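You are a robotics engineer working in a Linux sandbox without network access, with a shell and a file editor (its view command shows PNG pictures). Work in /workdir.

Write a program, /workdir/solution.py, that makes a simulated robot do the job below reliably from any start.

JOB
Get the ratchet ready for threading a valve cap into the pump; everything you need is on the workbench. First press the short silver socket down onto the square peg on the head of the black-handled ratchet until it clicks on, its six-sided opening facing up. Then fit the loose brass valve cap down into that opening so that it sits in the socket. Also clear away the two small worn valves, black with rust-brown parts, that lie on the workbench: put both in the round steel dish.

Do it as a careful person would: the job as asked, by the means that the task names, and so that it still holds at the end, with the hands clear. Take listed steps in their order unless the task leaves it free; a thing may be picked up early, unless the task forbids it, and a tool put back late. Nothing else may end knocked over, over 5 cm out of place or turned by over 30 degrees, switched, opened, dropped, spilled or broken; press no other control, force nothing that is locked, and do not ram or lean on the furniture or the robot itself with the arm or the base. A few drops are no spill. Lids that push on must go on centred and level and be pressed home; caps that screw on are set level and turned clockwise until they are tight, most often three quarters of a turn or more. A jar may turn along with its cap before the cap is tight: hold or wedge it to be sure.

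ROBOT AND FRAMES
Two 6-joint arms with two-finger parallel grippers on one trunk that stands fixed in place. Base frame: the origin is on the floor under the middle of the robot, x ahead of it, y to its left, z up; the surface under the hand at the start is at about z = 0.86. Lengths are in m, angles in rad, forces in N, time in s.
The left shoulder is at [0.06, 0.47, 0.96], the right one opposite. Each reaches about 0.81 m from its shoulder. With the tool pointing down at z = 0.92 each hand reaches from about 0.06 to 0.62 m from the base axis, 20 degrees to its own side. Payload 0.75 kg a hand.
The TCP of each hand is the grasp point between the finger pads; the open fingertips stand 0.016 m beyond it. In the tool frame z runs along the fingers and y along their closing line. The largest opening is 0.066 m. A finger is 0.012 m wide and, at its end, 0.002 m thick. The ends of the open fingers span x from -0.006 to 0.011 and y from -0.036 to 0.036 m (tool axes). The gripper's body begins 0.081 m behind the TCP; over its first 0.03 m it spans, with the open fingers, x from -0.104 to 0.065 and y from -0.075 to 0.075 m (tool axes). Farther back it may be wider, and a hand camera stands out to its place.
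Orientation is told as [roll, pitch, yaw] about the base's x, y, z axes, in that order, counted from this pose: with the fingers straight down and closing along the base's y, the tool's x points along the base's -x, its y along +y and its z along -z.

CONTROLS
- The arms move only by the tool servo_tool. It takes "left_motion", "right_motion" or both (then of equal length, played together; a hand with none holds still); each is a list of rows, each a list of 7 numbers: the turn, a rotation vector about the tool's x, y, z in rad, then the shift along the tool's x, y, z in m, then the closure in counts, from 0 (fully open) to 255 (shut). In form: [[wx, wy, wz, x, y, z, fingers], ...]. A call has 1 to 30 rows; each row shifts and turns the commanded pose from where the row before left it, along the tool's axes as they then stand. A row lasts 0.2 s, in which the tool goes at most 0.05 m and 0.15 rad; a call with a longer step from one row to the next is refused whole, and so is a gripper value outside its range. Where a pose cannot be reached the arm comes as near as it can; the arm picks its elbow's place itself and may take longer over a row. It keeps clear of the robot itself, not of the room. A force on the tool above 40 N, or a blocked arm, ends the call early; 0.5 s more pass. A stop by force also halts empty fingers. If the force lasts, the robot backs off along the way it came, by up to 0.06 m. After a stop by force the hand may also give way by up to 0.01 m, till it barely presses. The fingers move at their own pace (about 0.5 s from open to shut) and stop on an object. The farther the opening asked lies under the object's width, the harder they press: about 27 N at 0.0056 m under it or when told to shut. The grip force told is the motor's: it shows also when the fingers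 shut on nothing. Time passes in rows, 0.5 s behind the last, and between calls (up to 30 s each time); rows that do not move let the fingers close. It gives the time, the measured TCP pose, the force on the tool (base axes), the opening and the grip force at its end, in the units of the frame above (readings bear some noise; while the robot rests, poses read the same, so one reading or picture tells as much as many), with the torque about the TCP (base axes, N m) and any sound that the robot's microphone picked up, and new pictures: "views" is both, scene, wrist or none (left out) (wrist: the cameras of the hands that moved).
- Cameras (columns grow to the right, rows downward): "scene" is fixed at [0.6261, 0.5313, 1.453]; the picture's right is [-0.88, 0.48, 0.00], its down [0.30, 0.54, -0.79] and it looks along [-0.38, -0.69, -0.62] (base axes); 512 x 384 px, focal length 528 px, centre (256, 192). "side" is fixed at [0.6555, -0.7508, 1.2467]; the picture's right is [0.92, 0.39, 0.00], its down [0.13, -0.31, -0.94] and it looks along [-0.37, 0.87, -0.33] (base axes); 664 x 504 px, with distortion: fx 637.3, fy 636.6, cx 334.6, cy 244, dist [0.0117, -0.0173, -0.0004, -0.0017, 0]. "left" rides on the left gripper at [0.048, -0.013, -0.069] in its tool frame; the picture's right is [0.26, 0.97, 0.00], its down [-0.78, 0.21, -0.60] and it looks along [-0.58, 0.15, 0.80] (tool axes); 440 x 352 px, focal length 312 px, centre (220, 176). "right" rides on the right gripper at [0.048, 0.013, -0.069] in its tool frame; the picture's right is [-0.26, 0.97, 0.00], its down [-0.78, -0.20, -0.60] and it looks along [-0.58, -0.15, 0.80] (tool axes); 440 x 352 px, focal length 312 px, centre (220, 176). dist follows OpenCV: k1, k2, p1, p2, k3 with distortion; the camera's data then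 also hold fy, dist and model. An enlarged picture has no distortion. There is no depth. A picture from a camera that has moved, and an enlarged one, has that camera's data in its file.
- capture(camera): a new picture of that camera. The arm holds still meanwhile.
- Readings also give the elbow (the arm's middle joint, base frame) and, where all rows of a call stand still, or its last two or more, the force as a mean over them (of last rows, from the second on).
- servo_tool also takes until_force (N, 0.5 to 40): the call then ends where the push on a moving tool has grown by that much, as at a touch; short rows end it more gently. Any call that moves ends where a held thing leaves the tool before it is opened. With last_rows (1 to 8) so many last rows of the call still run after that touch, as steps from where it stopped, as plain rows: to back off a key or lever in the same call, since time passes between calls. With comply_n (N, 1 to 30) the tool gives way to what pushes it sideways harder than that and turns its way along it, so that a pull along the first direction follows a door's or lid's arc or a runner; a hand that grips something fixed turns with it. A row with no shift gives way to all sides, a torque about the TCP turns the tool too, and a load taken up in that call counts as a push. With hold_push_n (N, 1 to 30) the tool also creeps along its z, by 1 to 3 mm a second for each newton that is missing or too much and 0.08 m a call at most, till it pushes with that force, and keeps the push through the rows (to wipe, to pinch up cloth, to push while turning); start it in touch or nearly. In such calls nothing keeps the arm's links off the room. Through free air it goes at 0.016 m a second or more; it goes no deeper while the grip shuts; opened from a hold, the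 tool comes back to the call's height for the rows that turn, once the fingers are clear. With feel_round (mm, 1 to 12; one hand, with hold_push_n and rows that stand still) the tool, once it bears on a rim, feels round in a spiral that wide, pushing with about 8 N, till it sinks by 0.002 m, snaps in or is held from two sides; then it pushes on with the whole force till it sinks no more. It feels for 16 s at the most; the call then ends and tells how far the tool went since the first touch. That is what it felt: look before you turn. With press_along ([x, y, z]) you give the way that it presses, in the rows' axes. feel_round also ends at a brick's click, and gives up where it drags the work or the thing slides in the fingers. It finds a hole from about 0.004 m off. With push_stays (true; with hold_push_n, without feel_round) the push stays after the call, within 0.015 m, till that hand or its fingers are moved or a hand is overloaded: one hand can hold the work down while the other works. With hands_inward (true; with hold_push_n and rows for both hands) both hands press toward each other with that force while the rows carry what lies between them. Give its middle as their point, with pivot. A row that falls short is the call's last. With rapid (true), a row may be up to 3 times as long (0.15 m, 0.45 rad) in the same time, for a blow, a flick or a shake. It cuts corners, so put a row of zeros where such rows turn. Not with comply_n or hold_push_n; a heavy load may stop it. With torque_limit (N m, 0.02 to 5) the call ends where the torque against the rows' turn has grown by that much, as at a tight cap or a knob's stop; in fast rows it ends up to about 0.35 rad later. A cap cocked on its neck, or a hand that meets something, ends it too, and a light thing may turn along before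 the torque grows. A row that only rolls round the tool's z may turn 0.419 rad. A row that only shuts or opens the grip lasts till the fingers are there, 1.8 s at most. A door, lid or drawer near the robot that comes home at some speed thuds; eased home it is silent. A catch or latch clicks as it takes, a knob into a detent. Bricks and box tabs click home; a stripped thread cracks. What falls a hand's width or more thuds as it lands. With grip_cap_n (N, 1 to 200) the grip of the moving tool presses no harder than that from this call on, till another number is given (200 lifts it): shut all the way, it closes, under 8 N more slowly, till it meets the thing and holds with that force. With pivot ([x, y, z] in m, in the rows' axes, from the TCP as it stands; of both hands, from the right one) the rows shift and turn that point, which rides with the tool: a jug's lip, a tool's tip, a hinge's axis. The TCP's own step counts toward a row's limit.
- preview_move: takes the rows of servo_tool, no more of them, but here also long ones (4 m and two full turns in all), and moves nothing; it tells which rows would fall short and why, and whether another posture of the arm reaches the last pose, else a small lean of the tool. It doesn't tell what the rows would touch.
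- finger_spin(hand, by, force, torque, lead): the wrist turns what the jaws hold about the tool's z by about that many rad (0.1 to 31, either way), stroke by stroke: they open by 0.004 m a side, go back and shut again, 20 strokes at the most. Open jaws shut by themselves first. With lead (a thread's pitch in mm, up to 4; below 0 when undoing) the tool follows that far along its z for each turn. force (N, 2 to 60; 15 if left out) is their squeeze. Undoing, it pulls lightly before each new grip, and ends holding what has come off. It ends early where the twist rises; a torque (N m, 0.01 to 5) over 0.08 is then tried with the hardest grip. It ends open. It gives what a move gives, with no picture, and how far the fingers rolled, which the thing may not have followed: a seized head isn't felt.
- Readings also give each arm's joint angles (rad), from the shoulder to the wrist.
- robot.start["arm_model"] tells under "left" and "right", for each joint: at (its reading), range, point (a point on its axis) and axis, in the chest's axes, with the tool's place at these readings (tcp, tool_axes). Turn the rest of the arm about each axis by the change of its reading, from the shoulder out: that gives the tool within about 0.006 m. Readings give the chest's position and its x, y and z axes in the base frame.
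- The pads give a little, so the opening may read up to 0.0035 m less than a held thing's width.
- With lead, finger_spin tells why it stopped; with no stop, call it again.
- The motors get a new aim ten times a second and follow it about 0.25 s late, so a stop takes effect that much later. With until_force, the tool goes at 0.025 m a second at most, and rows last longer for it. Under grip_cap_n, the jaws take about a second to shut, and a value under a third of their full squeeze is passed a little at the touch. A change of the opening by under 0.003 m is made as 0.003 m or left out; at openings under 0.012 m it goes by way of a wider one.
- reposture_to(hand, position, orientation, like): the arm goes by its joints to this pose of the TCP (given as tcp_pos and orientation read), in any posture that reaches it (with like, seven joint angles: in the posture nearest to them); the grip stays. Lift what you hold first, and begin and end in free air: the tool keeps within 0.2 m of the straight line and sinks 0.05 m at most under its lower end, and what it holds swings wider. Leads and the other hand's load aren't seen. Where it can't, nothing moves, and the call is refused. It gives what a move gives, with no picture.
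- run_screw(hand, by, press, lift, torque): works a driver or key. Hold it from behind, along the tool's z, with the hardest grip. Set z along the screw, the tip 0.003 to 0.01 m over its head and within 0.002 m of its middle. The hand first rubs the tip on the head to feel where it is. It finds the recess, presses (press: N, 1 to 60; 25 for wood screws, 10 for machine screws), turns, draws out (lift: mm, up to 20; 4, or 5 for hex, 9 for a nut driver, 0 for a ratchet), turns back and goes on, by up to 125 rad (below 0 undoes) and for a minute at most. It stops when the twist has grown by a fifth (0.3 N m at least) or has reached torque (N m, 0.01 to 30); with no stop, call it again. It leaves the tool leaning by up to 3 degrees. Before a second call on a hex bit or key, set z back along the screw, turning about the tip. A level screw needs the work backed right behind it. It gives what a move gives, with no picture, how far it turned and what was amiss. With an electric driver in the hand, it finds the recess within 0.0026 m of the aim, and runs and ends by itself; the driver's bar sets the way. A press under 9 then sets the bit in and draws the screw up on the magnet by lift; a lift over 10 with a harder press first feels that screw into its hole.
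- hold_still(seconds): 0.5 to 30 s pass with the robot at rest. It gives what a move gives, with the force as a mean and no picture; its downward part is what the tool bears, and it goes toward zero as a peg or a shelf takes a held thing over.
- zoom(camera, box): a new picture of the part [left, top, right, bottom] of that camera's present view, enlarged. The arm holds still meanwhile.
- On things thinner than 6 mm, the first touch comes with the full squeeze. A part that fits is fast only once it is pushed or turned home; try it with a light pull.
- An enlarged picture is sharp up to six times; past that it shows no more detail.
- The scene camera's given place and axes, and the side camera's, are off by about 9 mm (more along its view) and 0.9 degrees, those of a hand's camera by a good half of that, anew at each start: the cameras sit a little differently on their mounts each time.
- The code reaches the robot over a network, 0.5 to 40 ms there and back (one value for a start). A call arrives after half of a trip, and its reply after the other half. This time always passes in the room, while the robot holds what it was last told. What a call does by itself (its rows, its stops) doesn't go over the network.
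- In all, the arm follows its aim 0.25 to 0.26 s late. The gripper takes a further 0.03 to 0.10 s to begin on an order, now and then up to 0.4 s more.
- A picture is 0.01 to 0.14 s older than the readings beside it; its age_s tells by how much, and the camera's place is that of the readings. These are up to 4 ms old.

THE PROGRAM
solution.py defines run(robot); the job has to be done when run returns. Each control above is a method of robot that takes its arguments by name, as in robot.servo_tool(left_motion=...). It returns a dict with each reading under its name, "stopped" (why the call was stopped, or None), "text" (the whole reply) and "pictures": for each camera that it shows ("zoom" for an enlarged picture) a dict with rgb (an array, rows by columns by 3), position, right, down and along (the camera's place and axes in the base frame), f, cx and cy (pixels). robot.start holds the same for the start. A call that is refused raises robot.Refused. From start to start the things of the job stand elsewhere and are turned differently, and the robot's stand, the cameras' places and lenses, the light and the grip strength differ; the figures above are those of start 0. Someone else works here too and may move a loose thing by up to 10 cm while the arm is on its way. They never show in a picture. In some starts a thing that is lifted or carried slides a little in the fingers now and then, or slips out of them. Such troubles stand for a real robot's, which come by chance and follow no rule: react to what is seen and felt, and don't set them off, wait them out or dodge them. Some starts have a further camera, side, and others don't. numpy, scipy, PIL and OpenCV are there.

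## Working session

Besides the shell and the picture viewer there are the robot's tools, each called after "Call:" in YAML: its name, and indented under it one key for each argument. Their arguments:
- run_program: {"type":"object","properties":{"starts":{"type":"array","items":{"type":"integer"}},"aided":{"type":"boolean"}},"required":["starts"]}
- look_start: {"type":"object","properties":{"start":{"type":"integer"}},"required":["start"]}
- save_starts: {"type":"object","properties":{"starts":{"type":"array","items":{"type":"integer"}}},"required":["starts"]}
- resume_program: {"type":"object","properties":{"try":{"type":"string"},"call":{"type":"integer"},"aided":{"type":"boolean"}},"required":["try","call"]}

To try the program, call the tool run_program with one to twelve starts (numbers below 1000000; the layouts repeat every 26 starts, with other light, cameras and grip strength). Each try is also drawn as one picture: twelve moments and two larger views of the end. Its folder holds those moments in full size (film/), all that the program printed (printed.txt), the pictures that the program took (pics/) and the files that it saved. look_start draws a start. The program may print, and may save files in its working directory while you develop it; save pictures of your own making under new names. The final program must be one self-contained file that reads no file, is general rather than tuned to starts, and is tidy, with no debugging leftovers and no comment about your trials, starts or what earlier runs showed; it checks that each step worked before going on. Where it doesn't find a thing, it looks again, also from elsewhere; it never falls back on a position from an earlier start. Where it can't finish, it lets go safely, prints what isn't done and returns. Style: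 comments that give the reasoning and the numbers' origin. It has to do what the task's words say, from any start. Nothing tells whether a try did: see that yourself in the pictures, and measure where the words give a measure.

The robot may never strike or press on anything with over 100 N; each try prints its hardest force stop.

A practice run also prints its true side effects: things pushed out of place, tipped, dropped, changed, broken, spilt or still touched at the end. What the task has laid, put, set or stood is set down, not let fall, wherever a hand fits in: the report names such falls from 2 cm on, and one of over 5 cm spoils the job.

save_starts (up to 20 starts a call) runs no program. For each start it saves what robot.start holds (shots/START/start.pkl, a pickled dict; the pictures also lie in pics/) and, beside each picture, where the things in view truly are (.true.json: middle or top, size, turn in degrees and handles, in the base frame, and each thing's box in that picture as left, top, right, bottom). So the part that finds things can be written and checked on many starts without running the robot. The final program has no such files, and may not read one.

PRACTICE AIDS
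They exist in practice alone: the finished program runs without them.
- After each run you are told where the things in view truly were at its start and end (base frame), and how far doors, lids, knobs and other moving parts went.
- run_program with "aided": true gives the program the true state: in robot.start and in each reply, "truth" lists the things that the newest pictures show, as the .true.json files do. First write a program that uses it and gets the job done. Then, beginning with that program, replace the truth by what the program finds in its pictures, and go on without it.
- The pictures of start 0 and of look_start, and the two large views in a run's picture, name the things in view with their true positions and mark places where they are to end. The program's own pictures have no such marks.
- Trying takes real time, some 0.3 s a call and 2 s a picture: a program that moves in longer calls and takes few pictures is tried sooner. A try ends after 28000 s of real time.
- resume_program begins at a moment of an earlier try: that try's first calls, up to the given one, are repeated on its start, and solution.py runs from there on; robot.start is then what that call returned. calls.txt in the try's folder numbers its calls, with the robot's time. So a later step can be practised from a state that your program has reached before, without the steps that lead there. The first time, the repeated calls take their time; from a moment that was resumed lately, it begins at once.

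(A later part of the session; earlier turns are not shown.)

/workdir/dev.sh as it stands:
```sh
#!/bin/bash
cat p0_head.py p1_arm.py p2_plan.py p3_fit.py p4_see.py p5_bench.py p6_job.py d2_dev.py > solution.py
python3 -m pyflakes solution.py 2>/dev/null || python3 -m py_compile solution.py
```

```bash
cd /workdir; cat p6_job.py
```

```text
# ---------------------------------------------------------------- handling parts

class Handler(Bench):
    """Takes parts up and sets them down."""

    SPOTS = np.array([[x, y, BENCH] for x in np.arange(0.31, 0.48, 0.02) for y in np.arange(-0.32, 0.33, 0.02)])

    def grasps(self, part):
        """The ways to take a part, the best first: across it if it lies, and a cap by its flats."""
        if 0.7 < part.tilt < 2.4:
            yaws = bearing(part.axis) + np.array([0, np.pi])
        else:
            yaws = part.yaw + np.arange(6) * np.pi / 3 if part.kind == "cap" else YAWS
        leans = LEANS[LEANS > -0.2] if part.tilt < 0.7 else LEANS
        ways = []
        for way in ways_to(self.hands, part.hold(), yaws, leans, KINDS[part.kind].width + APPROACH, self.things(part)):
            start = way.tcp + run_in(way.axes)
            if way.hand.posture(start, way.axes) is not None:
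                blind = 30 * self.hidden(part.foot, start, way.axes) + 4 * self.hidden(part.foot, way.tcp, way.axes)
                ways.append(replace(way, cost=way.cost + blind))
        return sorted(ways, key=lambda way: way.cost)

    def fetch(self, find, goals, but=(), leans=(-1, 1)):
        """Take up the part that find gives, in a way that can bring it to one of its goals; return the hand.

        If there is no good way, because the part has fallen over or is too far off, it is first set down anew.
        """
        for detours in range(4):
            part = find()
            ways, direct, tried = self.grasps(part), None, set()
            for way in ways:
                # The goals come in several yaws, so that of the ways with one hand and lean only the best counts.
                lean = round(lean_of(way.axes), 2)
                if leans[0] < lean < leans[1] and (way.hand, lean) not in tried and not (direct and way.cost > direct.cost):
                    tried.add((way.hand, lean))
                    end = delivery(way.hand, part.seen_from(way.tcp, way.axes), goals(part), self.things(part, *but))
                    direct = cheapest([direct, end and replace(way, cost=way.cost + end.cost)])
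            best = cheapest([direct, *(self.detour(part, ways, hand, 3 + 10 * detours) for hand in self.hands)])
            log('fetch', brief(part), 'direct', way_text(direct), 'best', way_text(best))  #D
            if not best:
                raise Setback(f"the {part.kind} is out of reach")
            self.grasp(best, part)
            if best is direct:
                return best.hand
            self.set_aside(best.hand)
        raise Setback("a part cannot be brought into a good place")

    def detour(self, part, ways, hand, surcharge):
        """The best of the ways for this hand to take a part that is then to be set aside, with the cost of both."""
        def cost(way):
            return way.cost + min(unrest(part.turned(hand_axes(0, lean) @ way.axes.T)) for lean in LEANS)

        way = min((way for way in ways if way.hand is hand), key=cost, default=None)
        end = way and self.refuge(hand, part.seen_from(way.tcp, way.axes), part.foot, self.things(part))
        return end and replace(way, cost=way.cost + end.cost + surcharge)

    def grasp(self, way, part):
        """Come down along the fingers, looking and correcting on the way; shut; lift; see how the part is held."""
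        hand, tcp, axes, kind = way.hand, way.tcp, way.axes, part.kind
        back = run_in(axes)

        def aim(radius):
            nonlocal part, tcp, axes
            seen = confirmed(hand.sight(part, radius))
            if kind == "cap" or part.tilt > 0.7:
                axes = turn(turn_vector(seen.axes @ part.axes.T)[2] * UP) @ axes
            before, part, tcp = tcp, seen, seen.hold() - axes @ HOLD
            return np.linalg.norm(tcp - before)

        self.park(but=hand)
        hand.fingers(KINDS[kind].width + APPROACH)
        self.move(hand, tcp + back, axes)
        if aim(0.025) > 0.01:
            hand.follow([(tcp + back, axes)])
            aim(0.01)
        hand.follow([(tcp + share * back, axes) for share in (1, 0.7, 0.4, 0.1)])
        hand.place(tcp, axes, 0.0015, 2)
        if not self.hidden(part.foot, tcp, axes) and aim(0.006) > 0.0015:
            hand.place(tcp, axes, 0.0015, 2)
        hand.fingers(0)
        log('  opening', hand.opening)  #D
        if not -0.006 < hand.opening - KINDS[kind].width < 0.005:       # ribs and corners make a few millimetres
            hand.fingers(KINDS[kind].width + APPROACH)
            raise Setback(f"the fingers did not close on the {kind}")
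        hand.load = part
        if kind == "socket":
            self.socket = None
        if kind == "cap":
            self.cap = None
        hand.shift(0.012 * UP, 0.004)
        hand.measure_load()

    def set_down(self, way):
        """From above the goal, lower what the hand holds until it rests, and let go."""
        way.hand.shift(way.tcp + HEIGHT_DOUBT * UP - way.hand.tcp, 0.012)
        way.hand.lower(way.tcp, way.axes, HEIGHT_DOUBT)
        way.hand.release()

    def refuge(self, hand, held, start, others):
        """The best way to put a held part on a free spot: upright if the wrist allows, and in reach of the next step."""
        gaps = np.min([thing.extent(self.SPOTS)[0] for thing in others], axis=0)
        free = [not self.in_dish(Thing("spot", spot)) for spot in self.SPOTS] & (gaps > 0.03)
        costs = ((0.06 - gaps).clip(0) / 0.015) ** 2 + (np.hypot(*(self.SPOTS - start)[:, :2].T) / 0.3) ** 2
        target = (self.dish if held.kind == "valve" else self.ratchet).foot
        finishers = [other for other in self.hands if span(other.shoulder, target) < 0.6] or self.hands
        goals = []
        for lean in LEANS:
            part = held.turned(hand_axes(0, lean))
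            # Standing a part up takes a steep lean, for which it has to be well within the arm's reach.
            takers, reach = (finishers, 0.54) if part.tilt < 0.7 else ([hand], 0.42)
            excess = np.min([np.hypot(*(self.SPOTS - taker.shoulder)[:, :2].T) for taker in takers], axis=0) - reach
            total = unrest(part) + costs + (excess.clip(0) / 0.03) ** 2
            goals += [(total[spot], part.turned(turn(yaw * UP)).resting(self.SPOTS[spot]))
                      for spot in np.flatnonzero(free)[np.argsort(total[free])[:40:2]] for yaw in YAWS[::2]]
        return delivery(hand, held, goals, others)

    def set_aside(self, hand):
        way = self.refuge(hand, hand.held, hand.tcp, self.things())
        if not way:
            raise Setback("there is no room to set a part down")
        log('aside', way_text(way), brief(way.goal))  #D
        self.move(hand, way.tcp + 0.02 * UP, way.axes)
        hand.measure_load()
        goal = hand.load.resting(np.r_[way.goal.middle[:2], BENCH])
        self.set_down(Way(hand, *carrying(hand.held, goal), 0.0))
        self.leads.append(Thing(goal.kind, np.r_[goal.middle[:2], BENCH], score=1.1))

    def let_go(self):
        """After a setback, set down whatever a hand still holds."""
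        for hand in self.hands:
            for tries_left in (2, 1, 0):
                try:
                    if hand.held:
                        hand.fingers(0)
                    if not hand.held or hand.opening < 0.004:
                        hand.held = None
                    elif hand.held.kind == "socket" and hand.clicked:       # it is fast on the ratchet
                        hand.release()
                    elif tries_left:
                        self.set_aside(hand)
                    else:
                        hand.lower(hand.tcp - (hand.load.hull()[:, 2].min() - BENCH) * UP, hand.axes, HEIGHT_DOUBT)
                        hand.release()
                except Setback as setback:
                    print(f"While letting go: {setback}.")

    def line_up(self, hand, target, pose):
        """Bring what the hand holds to a few millimetres over the peg or the socket; return that as it is seen there.

        pose gives the TCP and axes for a height over the target. The load hides much of what is straight under it,
        so the target is measured from aside: first from afar, then from close by on either side. The error in the
        camera's turn misplaces it opposite ways in those two, so their mean is taken, and trimmed from above.
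        """
        shape = HALF_HIDDEN[target.kind]
        top = KINDS["socket"].height if target.kind == "socket" else PEG_TOP - PEG_LENGTH / 2

        def vantage(offsets, radius):
            """The first of these offsets (aside, back, up) from which the most of the target shows, and its pose."""
            outlook, choices = hand.outlook(), []
            for aside, back, height in offsets:
                tcp, axes = pose(target, height)
                across = heading(bearing(axes[:, 1]))
                tcp = tcp + aside * across + back * np.cross(UP, across)
                ring = target.at(top) + (0.013 + radius / 2) * heading(YAWS)
                shown = outlook.shows(outlook.pixels((ring - tcp) @ axes)).mean()
                if hand.posture(tcp, axes) is not None:
                    choices.append((shown - 6 * np.linalg.norm([aside, back, height]), aside, tcp, axes))
            return max(choices, key=lambda choice: choice[0], default=None)

        def sight(offsets, radius, travel):
            choice = vantage(offsets, radius)
            if not choice:
                return None
            _, aside, tcp, axes = choice
            log('    vantage', mm(tcp - pose(target, 0)[0]), round(choice[0], 2))  #D
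            self.move(hand, tcp, axes) if travel else hand.shift(tcp - hand.tcp, 0.015)
            hand.measure_load()
            seen = hand.sight(target, radius, radius > 0.02, shape)
            NOW['sightings'].append(seen)  #D
            return seen if seen.score > SURE[seen.kind] else None

        NOW['sightings'] = []  #D
        backs = np.arange(-0.04, 0.031, 0.005)
        seen = (sight(product([0.045, 0.06, 0.075], backs, [0.025]), 0.03, True)
                or sight(product([-0.045, -0.06, -0.075], backs, [0.025]), 0.03, True))
        if not seen:
            raise Setback(f"the {target.kind} is not where it was")
        target = seen
        left, right = (sight(product(side * np.arange(0.02, 0.046, 0.005), backs, [0.012]), 0.01, False) or seen for side in (1, -1))
        target = replace(left, foot=(left.foot + right.foot) / 2).turned(turn(turn_vector(right.axes @ left.axes.T) / 2))
        NOW['sightings'].append(target)  #D
        hand.follow([pose(target, 0.012)])
        hand.measure_load()
        if not hand.held.score:
            raise Setback(f"the {hand.held.kind} cannot be made out between the fingers")
        view = hand.close_up(target, 0.003)
        seen = search(view, shape, [target], 0.006, TRIM, view.axes[2])
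        show('trim', view, seen, target, shape)  #D
        target = seen if seen.score > SURE[seen.kind] else target
        hand.place(*pose(target, 0.005))
        return target


# ---------------------------------------------------------------- the job

class Job(Handler):
    ATTEMPTS = 7

    def __init__(self, robot):
        super().__init__(robot)
        self.keys = []          # the flats to try as lying over a side of the socket's square hole, as angles from its x

    def persist(self, task):
        """Work at a task, with a fresh look round after each setback; tell whether it is done."""
        for attempt in range(self.ATTEMPTS):
            try:
                if attempt or not self.surveys:
                    self.survey()
                task()
                return True
            except Setback as setback:
                print(f"Looking again: {setback}.")
                log('SETBACK', setback)  #D
                self.let_go()
        return False

    def prepare_ratchet(self):
        for _ in range(6):
            stage = self.examine_ratchet()
            if stage == "bare" or not any(hand.clicked for hand in self.hands):
                self.mount_socket()
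            elif stage != "cap in":
                self.seat_cap()
            else:
                return
        raise Setback("the ratchet is still not ready")

    def clear_valves(self):
        for _ in range(4):
            self.examine_dish()
            if len(self.stored) >= 2:
                return
            self.store_valve()
        raise Setback("the valves are still not both in the dish")

    def find_socket(self):
        """The socket, with its key read if it stands: only two of its six flats line up with its square hole."""
        socket, view = (self.socket, None) if self.socket else self.find("socket")
        eyes, votes = ([view.eye], engraving_votes(view, socket)) if view else ([], np.zeros(6))
        while socket.tilt < 0.7 and votes.max() < 8 and len(eyes) < 3:
            hand = self.inspect(socket.foot, eyes)
            socket = confirmed(hand.sight(socket, 0.03))
            eyes.append(hand.view.eye)
            votes += engraving_votes(hand.view, socket)
        log('  votes', votes.round(1))  #D
        ranking = (np.argsort(-np.maximum(votes[:3], votes[3:])) + 0.5) * np.pi / 3
        self.keys = ranking[[0, 0, 0] if votes.max() > 3 else [0, 1, 2, 0]]
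        self.socket = self.socket and socket
        return socket

    def mount_socket(self):
        """Take the socket, from the bench or from where it sits loose on the peg, and press it on until it clicks."""
        self.peg = self.peg or Thing("peg", self.ratchet.foot)

        def goals(socket, rank=0):
            yaws = np.arange(4) * np.pi / 2 - self.keys[rank] if socket.tilt < 0.7 else []
            return [(0, Thing("socket", self.peg.at(PEG_TOP), self.peg.axes @ turn(yaw * UP))) for yaw in yaws]

        # The hand leans a further 20 degrees for the fitting, which the wrist allows only from a modest lean.
        hand = self.fetch(self.find_socket, goals, [self.ratchet], leans=(0.14, 0.42))
        for rank in range(len(self.keys)):
            way = delivery(hand, hand.held, goals(hand.load, rank), self.things(self.ratchet))
            if not way or not -0.05 < lean_of(way.axes) < 0.55:
                raise Setback("the socket has turned too far in the fingers")
            log('thread', rank, way_text(way))  #D
            hand.clicked = False
            if self.thread_socket(hand, self.keys[rank], way.goal.yaw):
                self.press_socket(hand)
                return
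            hand.ease()
            hand.shift((self.peg.at(PEG_TOP + 0.01)[2] - hand.load.foot[2]) * UP, 0.003)
            hand.measure_load()
        raise Setback("the socket does not go onto the peg")

    def thread_socket(self, hand, key, yaw):
        """Work the socket's hole onto the peg; tell whether it has gone in.

        The fit is too close to be aimed at. So the socket is tilted toward the robot and slid outward along the
        peg's diagonal, until the peg's near corner catches in the hole's, which centres it; then it is righted.
        """
        tilt, stroke = 0.35, 0.0055
        outward = nearest(self.peg.yaw + np.pi / 4, bearing(self.peg.foot - hand.shoulder), np.pi / 2)

        def pose(peg, height, along=-stroke, share=1.0):
            diagonal = nearest(np.pi / 4, outward - peg.yaw, np.pi / 2)
            axes = turn(-share * tilt * heading(diagonal + np.pi / 2)) @ turn(nearest(-key, yaw - peg.yaw, np.pi / 2) * UP)
            foot = peg.at(PEG_TOP) + height * UP + along * heading(peg.yaw + diagonal)
            return carrying(hand.held, Thing("socket", foot, peg.axes @ axes))

        self.peg = peg = self.line_up(hand, self.peg, pose)
        self.ratchet = replace(self.ratchet, foot=np.r_[peg.foot[:2], BENCH])
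        trace('hover', hand, peg, PEG_TOP, outward)  #D
        # The socket touches 1 mm down. It should slide with hardly any push, or it would drag the ratchet along.
        if hand.lower(*pose(peg, -0.002), step=0.0018):
            peg = replace(peg, foot=peg.foot + (hand.load.foot[2] + 0.001 - peg.at(PEG_TOP)[2]) * UP)
            log('     early touch')  #D
        trace('touch', hand, peg, PEG_TOP, outward)  #D
        for part in np.arange(-3, 5).reshape(2, 4) / 4:
            hand.follow([pose(peg, -0.002, along) for along in stroke * part])
        trace('slid', hand, peg, PEG_TOP, outward)  #D
        for part in np.arange(11, -1, -1).reshape(4, 3) / 12:
            hand.follow([pose(peg, -0.008 + 0.004 * share, stroke, share) for share in part])
        hand.measure_load()
        trace('righted', hand, peg, PEG_TOP, outward)  #D
        # The righting aims 8 mm down, at the catch. On top of the peg, the socket may seem up to 4 mm down.
        return hand.load.foot[2] < peg.at(PEG_TOP - 0.0045)[2]

    def press_socket(self, hand):
        """Press the threaded socket until it clicks. The catch takes about 15 N.

        A sideways push makes the socket bind on the peg, and the fingers may then slide down it. Letting go frees
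        it, so each further try begins with a new hold.
        """
        self.socket = replace(hand.load, foot=np.r_[hand.load.foot[:2], self.peg.at(SEAT)[2]])
        for again, most in enumerate((22, 28, 28)):
            if again:
                hand.shift(self.socket.hold() + 0.002 * UP - hand.axes @ HOLD - hand.tcp, 0.005)
                hand.fingers(0)
                hand.load = self.socket
            hand.press(most)
            hand.release()
            if hand.clicked:
                return

    def seat_cap(self):
        """Take the cap, from the bench or from where it has caught on the socket, and lower it into the socket."""
        rim = KINDS["socket"].height

        def goals(cap):
            yaws = np.arange(6) * np.pi / 3 if cap.tilt < 0.7 else []
            return [(0, Thing("cap", self.socket.at(rim), self.socket.axes @ turn(yaw * UP))) for yaw in yaws]

        def pose(socket, height):
            axes = socket.axes @ turn(nearest(0, way.goal.yaw - socket.yaw, np.pi / 3) * UP)
            return carrying(hand.held, Thing("cap", socket.at(rim) + height * UP, axes))

        hand = self.fetch(lambda: self.cap or self.find("cap")[0], goals, [self.ratchet, self.socket])
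        for _ in range(3):
            way = delivery(hand, hand.held, goals(hand.load), self.things(self.ratchet, self.socket))
            if not way or not -0.2 < lean_of(way.axes) < 0.85:
                raise Setback("the cap has turned too far in the fingers")
            log('seat', way_text(way))  #D
            self.socket = self.line_up(hand, self.socket, pose)
            trace('hover', hand, self.socket, rim, 0)  #D
            hand.lower(*pose(self.socket, -SOCKET_DEPTH), 0.002)
            trace('down', hand, self.socket, rim, 0)  #D
            # The cap's shoulder would catch on the rim at 7 mm; past 10 mm it is in.
            if hand.load.foot[2] < self.socket.at(rim - 0.01)[2]:
                self.cap = hand.load
                hand.release()
                return
            hand.ease()
            hand.shift(0.018 * UP, 0.004)
            hand.measure_load()
        raise Setback("the cap does not go into the socket")

    def store_valve(self):
        # Spots 25 mm from the middle leave room for the fingers, both toward the wall and toward the other valve.
        spots = np.r_[self.dish.foot[:2], BENCH + DISH_FLOOR] + 0.025 * heading(np.arange(6) * np.pi / 3)
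        spots = [spot for spot in spots if all(span(spot, valve.foot) > 0.02 for valve in self.stored)]

        def goals(valve):
            return [(sum((0.02 / span(spot, other.foot)) ** 2 * 10 for other in self.stored),
                     valve.turned(turn(yaw * UP)).resting(spot)) for spot in spots for yaw in YAWS[::2]]

        hand = self.fetch(lambda: self.find("valve")[0], goals)
        way = delivery(hand, hand.held, goals(hand.load), self.things())
        if not way:
            raise Setback("the dish is out of reach")
        log('store', way_text(way), brief(way.goal))  #D
        self.move(hand, way.tcp + 0.04 * UP, way.axes)
        moved = (confirmed(locate(hand.look(), self.dish, 0.025, shape=DISH_CLOSE)).foot - self.dish.foot) * [1, 1, 0]
        hand.follow([(way.tcp + moved + 0.04 * UP, way.axes)])
        self.set_down(replace(way, tcp=way.tcp + moved))


def run(robot):
    job = Job(robot)
    ready = job.persist(job.prepare_ratchet)
    cleared = job.persist(job.clear_valves)
    ready = ready and job.persist(job.prepare_ratchet)      # the valves were taken from close by: see that all still holds
    job.persist(job.park)
    if not ready:
        print("Not done: " + ("the cap is not in the socket." if any(hand.clicked for hand in job.hands)
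                              else "the socket is not on the ratchet, and so the cap is not in it."))
    if not cleared:
        print(f"Not done: only {len(job.stored)} of the two valves seen in the dish.")
    if ready and cleared:
        print("Done: the socket has clicked on, the cap sits in it, and both valves are in the dish.")
```

```bash
cd /workdir; ./dev.sh; cat rs.py; cat lg.sh; ls runs | tail -5
```

```text
import sys,glob,re
for r in sorted(glob.glob(f'runs/{sys.argv[1]}_*'),key=lambda s:int(s.split('start')[1])):
    try: L=open(r+'/log.txt').read().split('\n')
    except FileNotFoundError: print(r,'no log');continue
    ev=[]
    for l in L:
        t=l[:5].strip()
        if 'SETBACK' in l: ev.append(t+':'+l.split('SETBACK')[1][:60].strip())
        elif ' thread ' in l: ev.append('T'+l.split()[2])
        elif ' seat ' in l: ev.append('S')
        elif ' store ' in l: ev.append('V')
        elif ' aside ' in l: ev.append('a')
        elif 'Error' in l or 'Traceback' in l: ev.append('CRASH '+l[:100])
        elif 'HEARD' in l and 'snap' not in l: ev.append('('+l.split('heard:')[1].strip()[:20]+')')
        elif ' END ' in l: ev.append(l.strip())
    print(r[5:],' '.join(ev))
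#!/bin/bash
# run from to
awk -v a=$2 -v b=$3 '$1>=a && $1<=b' runs/${1/_/_start}/log.txt | grep -vE "locate dish|calib" | sed -E 's/ +/ /g; s/off true/off/; s/\. / /g; s/\.\]/]/g' | cut -c1-${4:-170}
046_start23
046_start24
046_start25
046_start28
047_start10
```

Call:
run_program:
  starts: [47,51,36,43,45,42,29,30]
  aided: true

```text
start 47: the program ran to its end; ended at 398 s after 359 calls; force stops 0; side effects: none; picture: runs/048_start47/film.png
truly, at the start (base frame, m): ratchet wrench drive middle [0.36, 0.042, 0.887], turned to -0.0 degrees (shut 0.0, open 360.0); brass valve cap middle [0.493, 0.053, 0.873], turned 128.0 degrees; wrench socket middle [0.493, 0.191, 0.876], turned 174.0 degrees; worn valve middle [0.44, 0.01, 0.869], turned -163.0 degrees; steel parts dish middle [0.447, -0.213, 0.881], turned 129.0 degrees; worn valve middle [0.403, 0.198, 0.869], turned -106.0 degrees; ratchet wrench middle [0.36, 0.153, 0.874], turned -90.0 degrees; ratchet wrench reversing dial middle [0.36, 0.042, 0.863], turned to -0.0 degrees (shut 0.0, open 40.0); wheel middle [0.593, -0.084, 0.962], turned to -0.0 degrees (shut 0.0, open 360.0); coupler sleeve middle [0.618, 0.218, 1.209], slid to -0.0 (shut 0.0, open 0.005); off button middle [0.616, -0.112, 1.194], slid to -0.0 (shut 0.0, open 0.004); on button middle [0.616, -0.112, 1.214], slid to -0.0 (shut 0.0, open 0.004); relief valve middle [0.68, 0.061, 1.144], turned 0.0 degrees; brass blanking plug middle [0.685, 0.083, 1.208], turned 0.0 degrees; flat screwdriver middle [0.552, 0.468, 0.87], turned 1.0 degrees; pressure knob middle [0.689, 0.218, 1.279], turned to 0.0 degrees (shut 0.0, open 330.0)
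truly, at the end (base frame, m): ratchet wrench drive middle [0.362, 0.041, 0.887], turned to -0.0 degrees (shut 0.0, open 360.0); brass valve cap middle [0.361, 0.039, 0.91], turned 96.0 degrees; wrench socket middle [0.362, 0.041, 0.898], turned 96.0 degrees; worn valve middle [0.443, -0.192, 0.883], turned -162.0 degrees; steel parts dish middle [0.447, -0.213, 0.881], turned 130.0 degrees; worn valve middle [0.484, -0.238, 0.883], turned -143.0 degrees; ratchet wrench middle [0.361, 0.152, 0.874], turned -90.0 degrees; coupler sleeve middle [0.618, 0.218, 1.209], slid to -0.0 (shut 0.0, open 0.005); ratchet wrench reversing dial middle [0.362, 0.041, 0.863], turned to 0.5 degrees (shut 0.0, open 40.0); off button middle [0.616, -0.112, 1.194], slid to -0.0 (shut 0.0, open 0.004); flat screwdriver middle [0.552, 0.468, 0.87], turned 1.0 degrees; on button middle [0.616, -0.112, 1.214], slid to -0.0 (shut 0.0, open 0.004); torque setting grip middle [0.448, 0.559, 0.874], turned to 0.0 degrees (shut 0.0, open 300.0); wheel middle [0.593, -0.084, 0.962], turned to -0.0 degrees (shut 0.0, open 360.0); warning tag middle [0.689, -0.255, 1.099], turned to -0.0 degrees (shut 0.0, open 80.0)
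truly, parts that move: ratchet wrench drive turns from 0 (shut) to 360 (open) degrees: -0 at the start, -0.2 to -0 on the way, -0 at the end; ratchet wrench reversing dial turns from 0 (shut) to 40 (open) degrees: -0 at the start, -0 to 0.6 on the way, 0.5 at the end; wheel turns from 0 (shut) to 360 (open) degrees: -0 at the start, -0 to -0 on the way, -0 at the end; coupler sleeve slides from 0 (shut) to 5 (open) mm: -0 at the start, -0 to -0 on the way, -0 at the end; off button slides from 0 (shut) to 4 (open) mm: -0 at the start, -0 to -0 on the way, -0 at the end; on button slides from 0 (shut) to 4 (open) mm: -0 at the start, -0 to -0 on the way, -0 at the end; pressure knob turns from 0 (shut) to 330 (open) degrees: 0 at the start, 0 to 0 on the way, 0 at the end; warning tag turns from 0 (shut) to 80 (open) degrees: -0 at the start, -0 to -0 on the way, -0 at the end
Looking again: the socket is not where it was.
Done: the socket has clicked on, the cap sits in it, and both valves are in the dish.

start 51: the program ran to its end; ended at 377 s after 363 calls; force stops 0; side effects: none; picture: runs/048_start51/film.png
truly, at the start (base frame, m): ratchet wrench drive middle [0.31, 0.042, 0.887], turned to -0.0 degrees (shut 0.0, open 360.0); brass valve cap middle [0.261, 0.199, 0.873], turned 66.0 degrees; wrench socket middle [0.397, 0.317, 0.876], turned -3.0 degrees; worn valve middle [0.454, 0.096, 0.869], turned 119.0 degrees; steel parts dish middle [0.35, -0.109, 0.881], turned -43.0 degrees; worn valve middle [0.48, -0.045, 0.869], turned -164.0 degrees; coupler sleeve middle [0.568, 0.218, 1.209], slid to -0.0 (shut 0.0, open 0.005); ratchet wrench middle [0.31, 0.153, 0.874], turned -90.0 degrees; wheel middle [0.543, -0.084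, 0.962], turned to -0.0 degrees (shut 0.0, open 360.0); off button middle [0.566, -0.112, 1.194], slid to -0.0 (shut 0.0, open 0.004); flat screwdriver middle [0.502, 0.467, 0.87], turned 1.0 degrees; on button middle [0.566, -0.112, 1.214], slid to -0.0 (shut 0.0, open 0.004); torque setting grip middle [0.399, 0.559, 0.874], turned to 0.0 degrees (shut 0.0, open 300.0); relief valve middle [0.63, 0.061, 1.144], turned 0.0 degrees; pressure knob middle [0.639, 0.218, 1.279], turned to 0.0 degrees (shut 0.0, open 330.0); brass blanking plug middle [0.635, 0.083, 1.208], turned 0.0 degrees
truly, at the end (base frame, m): ratchet wrench drive middle [0.306, 0.038, 0.887], turned to 28.3 degrees (shut 0.0, open 360.0); brass valve cap middle [0.306, 0.038, 0.909], turned 32.0 degrees; wrench socket middle [0.306, 0.038, 0.898], turned 32.0 degrees; worn valve middle [0.347, -0.092, 0.883], turned 87.0 degrees; steel parts dish middle [0.35, -0.109, 0.881], turned -43.0 degrees; worn valve middle [0.378, -0.14, 0.883], turned 145.0 degrees; ratchet wrench middle [0.311, 0.149, 0.874], turned -92.0 degrees; coupler sleeve middle [0.568, 0.218, 1.209], slid to -0.0 (shut 0.0, open 0.005); off button middle [0.566, -0.112, 1.194], slid to -0.0 (shut 0.0, open 0.004); on button middle [0.566, -0.112, 1.214], slid to -0.0 (shut 0.0, open 0.004); flat screwdriver middle [0.502, 0.467, 0.87], turned 1.0 degrees; warning tag middle [0.639, -0.256, 1.099], turned to -0.0 degrees (shut 0.0, open 80.0); wheel middle [0.543, -0.084, 0.962], turned to -0.0 degrees (shut 0.0, open 360.0); torque setting grip middle [0.399, 0.559, 0.874], turned to 0.0 degrees (shut 0.0, open 300.0); pressure knob middle [0.639, 0.218, 1.279], turned to 0.0 degrees (shut 0.0, open 330.0); relief valve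 middle [0.63, 0.061, 1.144], turned 0.0 degrees
truly, parts that move: ratchet wrench drive turns from 0 (shut) to 360 (open) degrees: -0 at the start, -0.2 to 28.3 on the way, 28.3 at the end; coupler sleeve slides from 0 (shut) to 5 (open) mm: -0 at the start, -0 to -0 on the way, -0 at the end; wheel turns from 0 (shut) to 360 (open) degrees: -0 at the start, -0 to -0 on the way, -0 at the end; off button slides from 0 (shut) to 4 (open) mm: -0 at the start, -0 to -0 on the way, -0 at the end; on button slides from 0 (shut) to 4 (open) mm: -0 at the start, -0 to -0 on the way, -0 at the end; torque setting grip turns from 0 (shut) to 300 (open) degrees: 0 at the start, 0 to 0 on the way, 0 at the end; pressure knob turns from 0 (shut) to 330 (open) degrees: 0 at the start, 0 to 0 on the way, 0 at the end; warning tag turns from 0 (shut) to 80 (open) degrees: -0 at the start, -0 to -0 on the way, -0 at the end
Done: the socket has clicked on, the cap sits in it, and both valves are in the dish.

start 36: the program ran to its end; ended at 369 s after 364 calls; force stops 0; side effects: none; picture: runs/048_start36/film.png
truly, at the start (base frame, m): ratchet wrench drive middle [0.36, -0.008, 0.887], turned to -0.0 degrees (shut 0.0, open 360.0); brass valve cap middle [0.462, 0.153, 0.873], turned -117.0 degrees; wrench socket middle [0.465, 0.257, 0.876], turned -17.0 degrees; worn valve middle [0.404, -0.031, 0.869], turned 98.0 degrees; steel parts dish middle [0.349, -0.284, 0.881], turned 73.0 degrees; worn valve middle [0.467, 0.111, 0.869], turned 93.0 degrees; ratchet wrench middle [0.36, 0.103, 0.874], turned -90.0 degrees; ratchet wrench reversing dial middle [0.36, -0.008, 0.863], turned to -0.0 degrees (shut 0.0, open 40.0); coupler sleeve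 middle [0.618, 0.168, 1.209], slid to -0.0 (shut 0.0, open 0.005); wheel middle [0.593, -0.134, 0.962], turned to -0.0 degrees (shut 0.0, open 360.0); off button middle [0.616, -0.162, 1.194], slid to -0.0 (shut 0.0, open 0.004); on button middle [0.616, -0.162, 1.214], slid to -0.0 (shut 0.0, open 0.004); flat screwdriver middle [0.552, 0.417, 0.87], turned 1.0 degrees; torque setting grip middle [0.449, 0.509, 0.874], turned to 0.0 degrees (shut 0.0, open 300.0); relief valve middle [0.68, 0.011, 1.144], turned 0.0 degrees; brass blanking plug middle [0.685, 0.033, 1.208], turned 0.0 degrees
truly, at the end (base frame, m): ratchet wrench drive middle [0.362, -0.009, 0.887], turned to -0.1 degrees (shut 0.0, open 360.0); brass valve cap middle [0.36, -0.011, 0.91], turned -144.0 degrees; wrench socket middle [0.362, -0.009, 0.898], turned -85.0 degrees; worn valve middle [0.364, -0.265, 0.883], turned -1.0 degrees; steel parts dish middle [0.349, -0.284, 0.881], turned 73.0 degrees; worn valve middle [0.34, -0.305, 0.883], turned 84.0 degrees; ratchet wrench middle [0.361, 0.102, 0.874], turned -89.0 degrees; flat screwdriver middle [0.552, 0.417, 0.87], turned 1.0 degrees; coupler sleeve middle [0.618, 0.168, 1.209], slid to -0.0 (shut 0.0, open 0.005); off button middle [0.616, -0.162, 1.194], slid to -0.0 (shut 0.0, open 0.004); on button middle [0.616, -0.162, 1.214], slid to -0.0 (shut 0.0, open 0.004); wheel middle [0.593, -0.134, 0.962], turned to -0.0 degrees (shut 0.0, open 360.0); ratchet wrench reversing dial middle [0.362, -0.009, 0.863], turned to 0.2 degrees (shut 0.0, open 40.0); warning tag middle [0.689, -0.306, 1.099], turned to -0.0 degrees (shut 0.0, open 80.0)
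truly, parts that move: ratchet wrench drive turns from 0 (shut) to 360 (open) degrees: -0 at the start, -0.1 to -0 on the way, -0.1 at the end; ratchet wrench reversing dial turns from 0 (shut) to 40 (open) degrees: -0 at the start, -0 to 0.2 on the way, 0.2 at the end; coupler sleeve slides from 0 (shut) to 5 (open) mm: -0 at the start, -0 to -0 on the way, -0 at the end; wheel turns from 0 (shut) to 360 (open) degrees: -0 at the start, -0 to -0 on the way, -0 at the end; off button slides from 0 (shut) to 4 (open) mm: -0 at the start, -0 to -0 on the way, -0 at the end; on button slides from 0 (shut) to 4 (open) mm: -0 at the start, -0 to -0 on the way, -0 at the end; torque setting grip turns from 0 (shut) to 300 (open) degrees: 0 at the start, 0 to 0 on the way, 0 at the end; warning tag turns from 0 (shut) to 80 (open) degrees: -0 at the start, -0 to -0 on the way, -0 at the end
Looking again: stopped in row 3 (left hand): the held thing left the tool; the commanded pose is now the measured one.
Done: the socket has clicked on, the cap sits in it, and both valves are in the dish.

start 43: the program ran to its end; ended at 417 s after 379 calls; force stops 0; side effects: none; picture: runs/048_start43/film.png
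truly, at the start (base frame, m): ratchet wrench drive middle [0.31, 0.042, 0.887], turned to -0.0 degrees (shut 0.0, open 360.0); brass valve cap middle [0.451, 0.26, 0.873], turned -89.0 degrees; wrench socket middle [0.403, 0.342, 0.876], turned 80.0 degrees; worn valve middle [0.36, 0.088, 0.869], turned -22.0 degrees; steel parts dish middle [0.436, -0.154, 0.881], turned 142.0 degrees; worn valve middle [0.456, 0.126, 0.869], turned 38.0 degrees; ratchet wrench middle [0.31, 0.153, 0.874], turned -90.0 degrees; coupler sleeve middle [0.568, 0.218, 1.209], slid to -0.0 (shut 0.0, open 0.005); ratchet wrench reversing dial middle [0.31, 0.042, 0.863], turned to -0.0 degrees (shut 0.0, open 40.0); flat screwdriver middle [0.502, 0.468, 0.87], turned 1.0 degrees; relief valve middle [0.63, 0.061, 1.144], turned 0.0 degrees; pressure knob middle [0.639, 0.218, 1.279], turned to 0.0 degrees (shut 0.0, open 330.0); brass blanking plug middle [0.635, 0.083, 1.208], turned 0.0 degrees; torque setting grip middle [0.398, 0.559, 0.874], turned to 0.0 degrees (shut 0.0, open 300.0); warning tag middle [0.639, -0.255, 1.099], turned to -0.0 degrees (shut 0.0, open 80.0); wheel middle [0.543, -0.084, 0.962], turned to -0.0 degrees (shut 0.0, open 360.0)
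truly, at the end (base frame, m): ratchet wrench drive middle [0.31, 0.042, 0.887], turned to 1.7 degrees (shut 0.0, open 360.0); brass valve cap middle [0.31, 0.042, 0.909], turned -171.0 degrees; wrench socket middle [0.31, 0.042, 0.898], turned 8.0 degrees; worn valve middle [0.454, -0.131, 0.883], turned 173.0 degrees; steel parts dish middle [0.436, -0.154, 0.881], turned 142.0 degrees; worn valve middle [0.424, -0.177, 0.883], turned 53.0 degrees; ratchet wrench middle [0.31, 0.153, 0.874], turned -90.0 degrees; coupler sleeve middle [0.568, 0.218, 1.209], slid to -0.0 (shut 0.0, open 0.005); off button middle [0.566, -0.112, 1.194], slid to -0.0 (shut 0.0, open 0.004); on button middle [0.566, -0.112, 1.214], slid to -0.0 (shut 0.0, open 0.004); ratchet wrench reversing dial middle [0.31, 0.042, 0.863], turned to 0.0 degrees (shut 0.0, open 40.0); flat screwdriver middle [0.502, 0.468, 0.87], turned 1.0 degrees; warning tag middle [0.639, -0.255, 1.099], turned to -0.0 degrees (shut 0.0, open 80.0); wheel middle [0.543, -0.084, 0.962], turned to -0.0 degrees (shut 0.0, open 360.0); torque setting grip middle [0.398, 0.559, 0.874], turned to 0.0 degrees (shut 0.0, open 300.0); pressure knob middle [0.639, 0.218, 1.279], turned to 0.0 degrees (shut 0.0, open 330.0)
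truly, parts that move: ratchet wrench drive turns from 0 (shut) to 360 (open) degrees: -0 at the start, -0 to 1.7 on the way, 1.7 at the end; coupler sleeve slides from 0 (shut) to 5 (open) mm: -0 at the start, -0 to -0 on the way, -0 at the end; ratchet wrench reversing dial turns from 0 (shut) to 40 (open) degrees: -0 at the start, -0 to 0.1 on the way, 0 at the end; pressure knob turns from 0 (shut) to 330 (open) degrees: 0 at the start, 0 to 0 on the way, 0 at the end; torque setting grip turns from 0 (shut) to 300 (open) degrees: 0 at the start, 0 to 0 on the way, 0 at the end; warning tag turns from 0 (shut) to 80 (open) degrees: -0 at the start, -0 to -0 on the way, -0 at the end; wheel turns from 0 (shut) to 360 (open) degrees: -0 at the start, -0 to -0 on the way, -0 at the end; off button slides from 0 (shut) to 4 (open) mm: -0 at the start, -0 to -0 on the way, -0 at the end
Looking again: the valve is not where it was.
Done: the socket has clicked on, the cap sits in it, and both valves are in the dish.

start 45: the program ran to its end; ended at 467 s after 426 calls; force stops 0; side effects: none; picture: runs/048_start45/film.png
truly, at the start (base frame, m): ratchet wrench drive middle [0.31, -0.008, 0.887], turned to -0.0 degrees (shut 0.0, open 360.0); brass valve cap middle [0.429, 0.041, 0.873], turned -12.0 degrees; wrench socket middle [0.466, 0.21, 0.876], turned -14.0 degrees; worn valve middle [0.473, -0.13, 0.869], turned 71.0 degrees; steel parts dish middle [0.345, -0.262, 0.881], turned -8.0 degrees; worn valve middle [0.384, -0.062, 0.869], turned 30.0 degrees; ratchet wrench middle [0.31, 0.103, 0.874], turned -90.0 degrees; ratchet wrench reversing dial middle [0.31, -0.008, 0.863], turned to -0.0 degrees (shut 0.0, open 40.0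); coupler sleeve middle [0.568, 0.168, 1.209], slid to -0.0 (shut 0.0, open 0.005); wheel middle [0.543, -0.134, 0.962], turned to -0.0 degrees (shut 0.0, open 360.0); off button middle [0.566, -0.162, 1.194], slid to -0.0 (shut 0.0, open 0.004); on button middle [0.566, -0.162, 1.214], slid to -0.0 (shut 0.0, open 0.004); flat screwdriver middle [0.502, 0.417, 0.87], turned 1.0 degrees; brass blanking plug middle [0.635, 0.033, 1.208], turned 0.0 degrees; pressure knob middle [0.639, 0.168, 1.279], turned to 0.0 degrees (shut 0.0, open 330.0); torque setting grip middle [0.399, 0.509, 0.874], turned to 0.0 degrees (shut 0.0, open 300.0)
truly, at the end (base frame, m): ratchet wrench drive middle [0.311, -0.008, 0.887], turned to 4.2 degrees (shut 0.0, open 360.0); brass valve cap middle [0.312, -0.011, 0.91], turned -25.0 degrees; wrench socket middle [0.311, -0.008, 0.898], turned -80.0 degrees; worn valve middle [0.331, -0.26, 0.883], turned 72.0 degrees; steel parts dish middle [0.345, -0.262, 0.881], turned -8.0 degrees; worn valve middle [0.371, -0.256, 0.883], turned -1.0 degrees; ratchet wrench middle [0.311, 0.103, 0.874], turned -90.0 degrees; coupler sleeve middle [0.568, 0.168, 1.209], slid to -0.0 (shut 0.0, open 0.005); off button middle [0.566, -0.162, 1.194], slid to -0.0 (shut 0.0, open 0.004); on button middle [0.566, -0.162, 1.214], slid to -0.0 (shut 0.0, open 0.004); flat screwdriver middle [0.502, 0.417, 0.87], turned 1.0 degrees; wheel middle [0.543, -0.134, 0.962], turned to -0.0 degrees (shut 0.0, open 360.0); torque setting grip middle [0.399, 0.509, 0.874], turned to 0.0 degrees (shut 0.0, open 300.0); warning tag middle [0.639, -0.306, 1.099], turned to -0.0 degrees (shut 0.0, open 80.0); ratchet wrench reversing dial middle [0.311, -0.008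, 0.863], turned to 0.3 degrees (shut 0.0, open 40.0); long-nose pliers middle [0.403, 0.587, 0.866], turned 8.0 degrees
truly, parts that move: ratchet wrench drive turns from 0 (shut) to 360 (open) degrees: -0 at the start, -0.1 to 4.2 on the way, 4.2 at the end; ratchet wrench reversing dial turns from 0 (shut) to 40 (open) degrees: -0 at the start, -0 to 0.3 on the way, 0.3 at the end; coupler sleeve slides from 0 (shut) to 5 (open) mm: -0 at the start, -0 to -0 on the way, -0 at the end; wheel turns from 0 (shut) to 360 (open) degrees: -0 at the start, -0 to -0 on the way, -0 at the end; off button slides from 0 (shut) to 4 (open) mm: -0 at the start, -0 to -0 on the way, -0 at the end; on button slides from 0 (shut) to 4 (open) mm: -0 at the start, -0 to -0 on the way, -0 at the end; pressure knob turns from 0 (shut) to 330 (open) degrees: 0 at the start, 0 to 0 on the way, 0 at the end; torque setting grip turns from 0 (shut) to 300 (open) degrees: 0 at the start, 0 to 0 on the way, 0 at the end
Looking again: the socket is not where it was.
Looking again: the fingers did not close on the valve.
Looking again: the fingers did not close on the valve.
Done: the socket has clicked on, the cap sits in it, and both valves are in the dish.

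start 42: the program ran to its end; ended at 688 s after 638 calls; force stops 0; side effects: none; picture: runs/048_start42/film.png
truly, at the start (base frame, m): ratchet wrench drive middle [0.31, -0.008, 0.887], turned to -0.0 degrees (shut 0.0, open 360.0); brass valve cap middle [0.399, 0.227, 0.873], turned 101.0 degrees; wrench socket middle [0.442, 0.043, 0.876], turned 62.0 degrees; worn valve middle [0.304, -0.082, 0.869], turned 170.0 degrees; steel parts dish middle [0.426, -0.219, 0.881], turned -5.0 degrees; worn valve middle [0.362, 0.006, 0.869], turned 140.0 degrees; ratchet wrench middle [0.31, 0.103, 0.874], turned -90.0 degrees; wheel middle [0.543, -0.134, 0.962], turned to -0.0 degrees (shut 0.0, open 360.0); off button middle [0.566, -0.162, 1.194], slid to -0.0 (shut 0.0, open 0.004); on button middle [0.566, -0.162, 1.214], slid to -0.0 (shut 0.0, open 0.004); coupler sleeve middle [0.568, 0.168, 1.209], slid to -0.0 (shut 0.0, open 0.005); warning tag middle [0.639, -0.305, 1.099], turned to -0.0 degrees (shut 0.0, open 80.0); flat screwdriver middle [0.502, 0.418, 0.87], turned 1.0 degrees; motor fan middle [0.725, -0.201, 1.172], turned to 0.0 degrees (shut 0.0, open 360.0); pressure washer middle [0.725, -0.029, 1.315], turned -90.0 degrees
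truly, at the end (base frame, m): ratchet wrench drive middle [0.322, -0.023, 0.887], turned to 0.4 degrees (shut 0.0, open 360.0); brass valve cap middle [0.322, -0.022, 0.909], turned 69.0 degrees; wrench socket middle [0.322, -0.023, 0.898], turned 9.0 degrees; worn valve middle [0.418, -0.238, 0.883], turned 173.0 degrees; steel parts dish middle [0.426, -0.219, 0.881], turned -5.0 degrees; worn valve middle [0.438, -0.197, 0.883], turned 161.0 degrees; ratchet wrench middle [0.315, 0.088, 0.874], turned -87.0 degrees; off button middle [0.566, -0.162, 1.194], slid to -0.0 (shut 0.0, open 0.004); on button middle [0.566, -0.162, 1.214], slid to -0.0 (shut 0.0, open 0.004); coupler sleeve middle [0.568, 0.168, 1.209], slid to -0.0 (shut 0.0, open 0.005); flat screwdriver middle [0.502, 0.418, 0.87], turned 1.0 degrees; wheel middle [0.543, -0.134, 0.962], turned to -0.0 degrees (shut 0.0, open 360.0); warning tag middle [0.639, -0.305, 1.099], turned to -0.0 degrees (shut 0.0, open 80.0); torque setting grip middle [0.398, 0.509, 0.874], turned to 0.0 degrees (shut 0.0, open 300.0); long-nose pliers middle [0.403, 0.587, 0.866], turned 8.0 degrees; pliers handle middle [0.378, 0.62, 0.866], turned to 16.0 degrees (shut 0.0, open 24.0)
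truly, parts that move: ratchet wrench drive turns from 0 (shut) to 360 (open) degrees: -0 at the start, -0.1 to 0.4 on the way, 0.4 at the end; wheel turns from 0 (shut) to 360 (open) degrees: -0 at the start, -0 to -0 on the way, -0 at the end; off button slides from 0 (shut) to 4 (open) mm: -0 at the start, -0 to -0 on the way, -0 at the end; on button slides from 0 (shut) to 4 (open) mm: -0 at the start, -0 to -0 on the way, -0 at the end; coupler sleeve slides from 0 (shut) to 5 (open) mm: -0 at the start, -0 to -0 on the way, -0 at the end; warning tag turns from 0 (shut) to 80 (open) degrees: -0 at the start, -0 to -0 on the way, -0 at the end; motor fan turns from 0 (shut) to 360 (open) degrees: 0 at the start, 0 to 0 on the way, 0 at the end; torque setting grip turns from 0 (shut) to 300 (open) degrees: 0 at the start, 0 to 0 on the way, 0 at the end
Looking again: the socket is not where it was.
Looking again: the fingers did not close on the valve.
Looking again: no loose valve is to be seen.
Looking again: no loose valve is to be seen.
Done: the socket has clicked on, the cap sits in it, and both valves are in the dish.

start 29: the program ran to its end; ended at 475 s after 392 calls; force stops 6, the hardest at 48 N; side effects: valve cap tipped; picture: runs/048_start29/film.png
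truly, at the start (base frame, m): ratchet wrench drive middle [0.31, -0.008, 0.887], turned to -0.0 degrees (shut 0.0, open 360.0); brass valve cap middle [0.47, -0.029, 0.873], turned 65.0 degrees; wrench socket middle [0.437, 0.114, 0.876], turned 17.0 degrees; worn valve middle [0.365, 0.052, 0.869], turned -133.0 degrees; steel parts dish middle [0.397, -0.202, 0.881], turned 42.0 degrees; worn valve middle [0.413, -0.02, 0.869], turned 11.0 degrees; ratchet wrench middle [0.31, 0.103, 0.874], turned -90.0 degrees; ratchet wrench reversing dial middle [0.31, -0.008, 0.863], turned to -0.0 degrees (shut 0.0, open 40.0); wheel middle [0.543, -0.134, 0.962], turned to -0.0 degrees (shut 0.0, open 360.0); off button middle [0.566, -0.162, 1.194], slid to -0.0 (shut 0.0, open 0.004); on button middle [0.566, -0.162, 1.214], slid to -0.0 (shut 0.0, open 0.004); relief valve middle [0.63, 0.011, 1.144], turned 0.0 degrees; brass blanking plug middle [0.635, 0.033, 1.208], turned 0.0 degrees; flat screwdriver middle [0.502, 0.418, 0.87], turned 1.0 degrees; warning tag middle [0.639, -0.305, 1.099], turned to -0.0 degrees (shut 0.0, open 80.0); pressure knob middle [0.639, 0.168, 1.279], turned to 0.0 degrees (shut 0.0, open 330.0)
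truly, at the end (base frame, m): ratchet wrench drive middle [0.312, -0.01, 0.887], turned to -0.1 degrees (shut 0.0, open 360.0); brass valve cap middle [0.508, 0.034, 0.87], turned -15.0 degrees; wrench socket middle [0.312, -0.01, 0.898], turned 5.0 degrees; worn valve middle [0.424, -0.169, 0.883], turned -132.0 degrees; steel parts dish middle [0.397, -0.202, 0.881], turned 42.0 degrees; worn valve middle [0.398, -0.219, 0.883], turned 10.0 degrees; ratchet wrench middle [0.311, 0.101, 0.874], turned -90.0 degrees; off button middle [0.566, -0.161, 1.194], slid to -0.0 (shut 0.0, open 0.004); on button middle [0.566, -0.161, 1.214], slid to -0.0 (shut 0.0, open 0.004); flat screwdriver middle [0.502, 0.418, 0.87], turned 1.0 degrees; wheel middle [0.543, -0.133, 0.962], turned to -0.5 degrees (shut 0.0, open 360.0); torque setting grip middle [0.398, 0.509, 0.874], turned to 0.0 degrees (shut 0.0, open 300.0); warning tag middle [0.639, -0.305, 1.099], turned to 0.0 degrees (shut 0.0, open 80.0); ratchet wrench reversing dial middle [0.312, -0.01, 0.863], turned to 0.6 degrees (shut 0.0, open 40.0); long-nose pliers middle [0.403, 0.587, 0.866], turned 8.0 degrees; pressure knob middle [0.64, 0.169, 1.279], turned to 0.0 degrees (shut 0.0, open 330.0)
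truly, parts that move: ratchet wrench drive turns from 0 (shut) to 360 (open) degrees: -0 at the start, -0.1 to -0 on the way, -0.1 at the end; ratchet wrench reversing dial turns from 0 (shut) to 40 (open) degrees: -0 at the start, -0 to 0.6 on the way, 0.6 at the end; wheel turns from 0 (shut) to 360 (open) degrees: -0 at the start, -0.5 to -0 on the way, -0.5 at the end; off button slides from 0 (shut) to 4 (open) mm: -0 at the start, -0 to -0 on the way, -0 at the end; on button slides from 0 (shut) to 4 (open) mm: -0 at the start, -0 to -0 on the way, -0 at the end; warning tag turns from 0 (shut) to 80 (open) degrees: -0 at the start, -0 to -0 on the way, 0 at the end; pressure knob turns from 0 (shut) to 330 (open) degrees: 0 at the start, 0 to 0 on the way, 0 at the end; torque setting grip turns from 0 (shut) to 300 (open) degrees: 0 at the start, 0 to 0 on the way, 0 at the end
Looking again: the cap is not where it was.
Looking again: stopped in row 16 (right hand): the force on the tool passed its limit at 40 N (the readings are from after the stop); the commanded pose is now the measured one.
Looking again: stopped in row 15 (right hand): the force on the tool passed its limit at 44 N (the readings are from after the stop); the commanded pose is now the measured one.
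Looking again: stopped in row 15 (right hand): the force on the tool passed its limit at 42 N (the readings are from after the stop); the commanded pose is now the measured one.
Looking again: stopped in row 16 (right hand): the force on the tool passed its limit at 40 N (the readings are from after the stop); the commanded pose is now the measured one.
Looking again: stopped in row 13 (left hand): the force on the tool passed its limit at 40 N (the readings are from after the stop); the commanded pose is now the measured one.
Looking again: stopped in row 9 (right hand): the force on the tool passed its limit at 48 N (the readings are from after the stop); the commanded pose is now the measured one.
Not done: the cap is not in the socket.

start 30: the program ran to its end; ended at 369 s after 338 calls; force stops 0; side effects: none; picture: runs/048_start30/film.png
truly, at the start (base frame, m): ratchet wrench drive middle [0.36, 0.042, 0.887], turned to -0.0 degrees (shut 0.0, open 360.0); brass valve cap middle [0.508, 0.103, 0.873], turned 84.0 degrees; wrench socket middle [0.472, 0.291, 0.876], turned 92.0 degrees; worn valve middle [0.525, -0.084, 0.869], turned -170.0 degrees; steel parts dish middle [0.417, -0.189, 0.881], turned -3.0 degrees; worn valve middle [0.39, -0.034, 0.869], turned -31.0 degrees; ratchet wrench middle [0.36, 0.153, 0.874], turned -90.0 degrees; ratchet wrench reversing dial middle [0.36, 0.042, 0.863], turned to -0.0 degrees (shut 0.0, open 40.0); coupler sleeve middle [0.618, 0.218, 1.209], slid to -0.0 (shut 0.0, open 0.005); wheel middle [0.593, -0.084, 0.962], turned to -0.0 degrees (shut 0.0, open 360.0); off button middle [0.616, -0.112, 1.194], slid to -0.0 (shut 0.0, open 0.004); on button middle [0.616, -0.112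, 1.214], slid to -0.0 (shut 0.0, open 0.004); flat screwdriver middle [0.552, 0.467, 0.87], turned 1.0 degrees; pressure knob middle [0.689, 0.218, 1.279], turned to 0.0 degrees (shut 0.0, open 330.0)
truly, at the end (base frame, m): ratchet wrench drive middle [0.364, 0.04, 0.887], turned to -0.1 degrees (shut 0.0, open 360.0); brass valve cap middle [0.366, 0.039, 0.91], turned 34.0 degrees; wrench socket middle [0.364, 0.04, 0.898], turned 95.0 degrees; worn valve middle [0.408, -0.208, 0.883], turned -101.0 degrees; steel parts dish middle [0.417, -0.189, 0.881], turned -3.0 degrees; worn valve middle [0.424, -0.174, 0.883], turned -31.0 degrees; ratchet wrench middle [0.362, 0.151, 0.874], turned -89.0 degrees; coupler sleeve middle [0.618, 0.218, 1.209], slid to -0.0 (shut 0.0, open 0.005); ratchet wrench reversing dial middle [0.364, 0.04, 0.863], turned to 0.5 degrees (shut 0.0, open 40.0); flat screwdriver middle [0.552, 0.467, 0.87], turned 1.0 degrees; off button middle [0.616, -0.112, 1.194], slid to -0.0 (shut 0.0, open 0.004); on button middle [0.616, -0.112, 1.214], slid to -0.0 (shut 0.0, open 0.004); torque setting grip middle [0.449, 0.559, 0.874], turned to 0.0 degrees (shut 0.0, open 300.0); wheel middle [0.593, -0.084, 0.962], turned to -0.0 degrees (shut 0.0, open 360.0); warning tag middle [0.689, -0.256, 1.099], turned to -0.0 degrees (shut 0.0, open 80.0)
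truly, parts that move: ratchet wrench drive turns from 0 (shut) to 360 (open) degrees: -0 at the start, -0.1 to -0 on the way, -0.1 at the end; ratchet wrench reversing dial turns from 0 (shut) to 40 (open) degrees: -0 at the start, -0 to 0.5 on the way, 0.5 at the end; coupler sleeve slides from 0 (shut) to 5 (open) mm: -0 at the start, -0 to -0 on the way, -0 at the end; wheel turns from 0 (shut) to 360 (open) degrees: -0 at the start, -0 to -0 on the way, -0 at the end; off button slides from 0 (shut) to 4 (open) mm: -0 at the start, -0 to -0 on the way, -0 at the end; on button slides from 0 (shut) to 4 (open) mm: -0 at the start, -0 to -0 on the way, -0 at the end; pressure knob turns from 0 (shut) to 330 (open) degrees: 0 at the start, 0 to 0 on the way, 0 at the end; warning tag turns from 0 (shut) to 80 (open) degrees: -0 at the start, -0 to -0 on the way, -0 at the end
Looking again: the socket is not where it was.
Done: the socket has clicked on, the cap sits in it, and both valves are in the dish.
```

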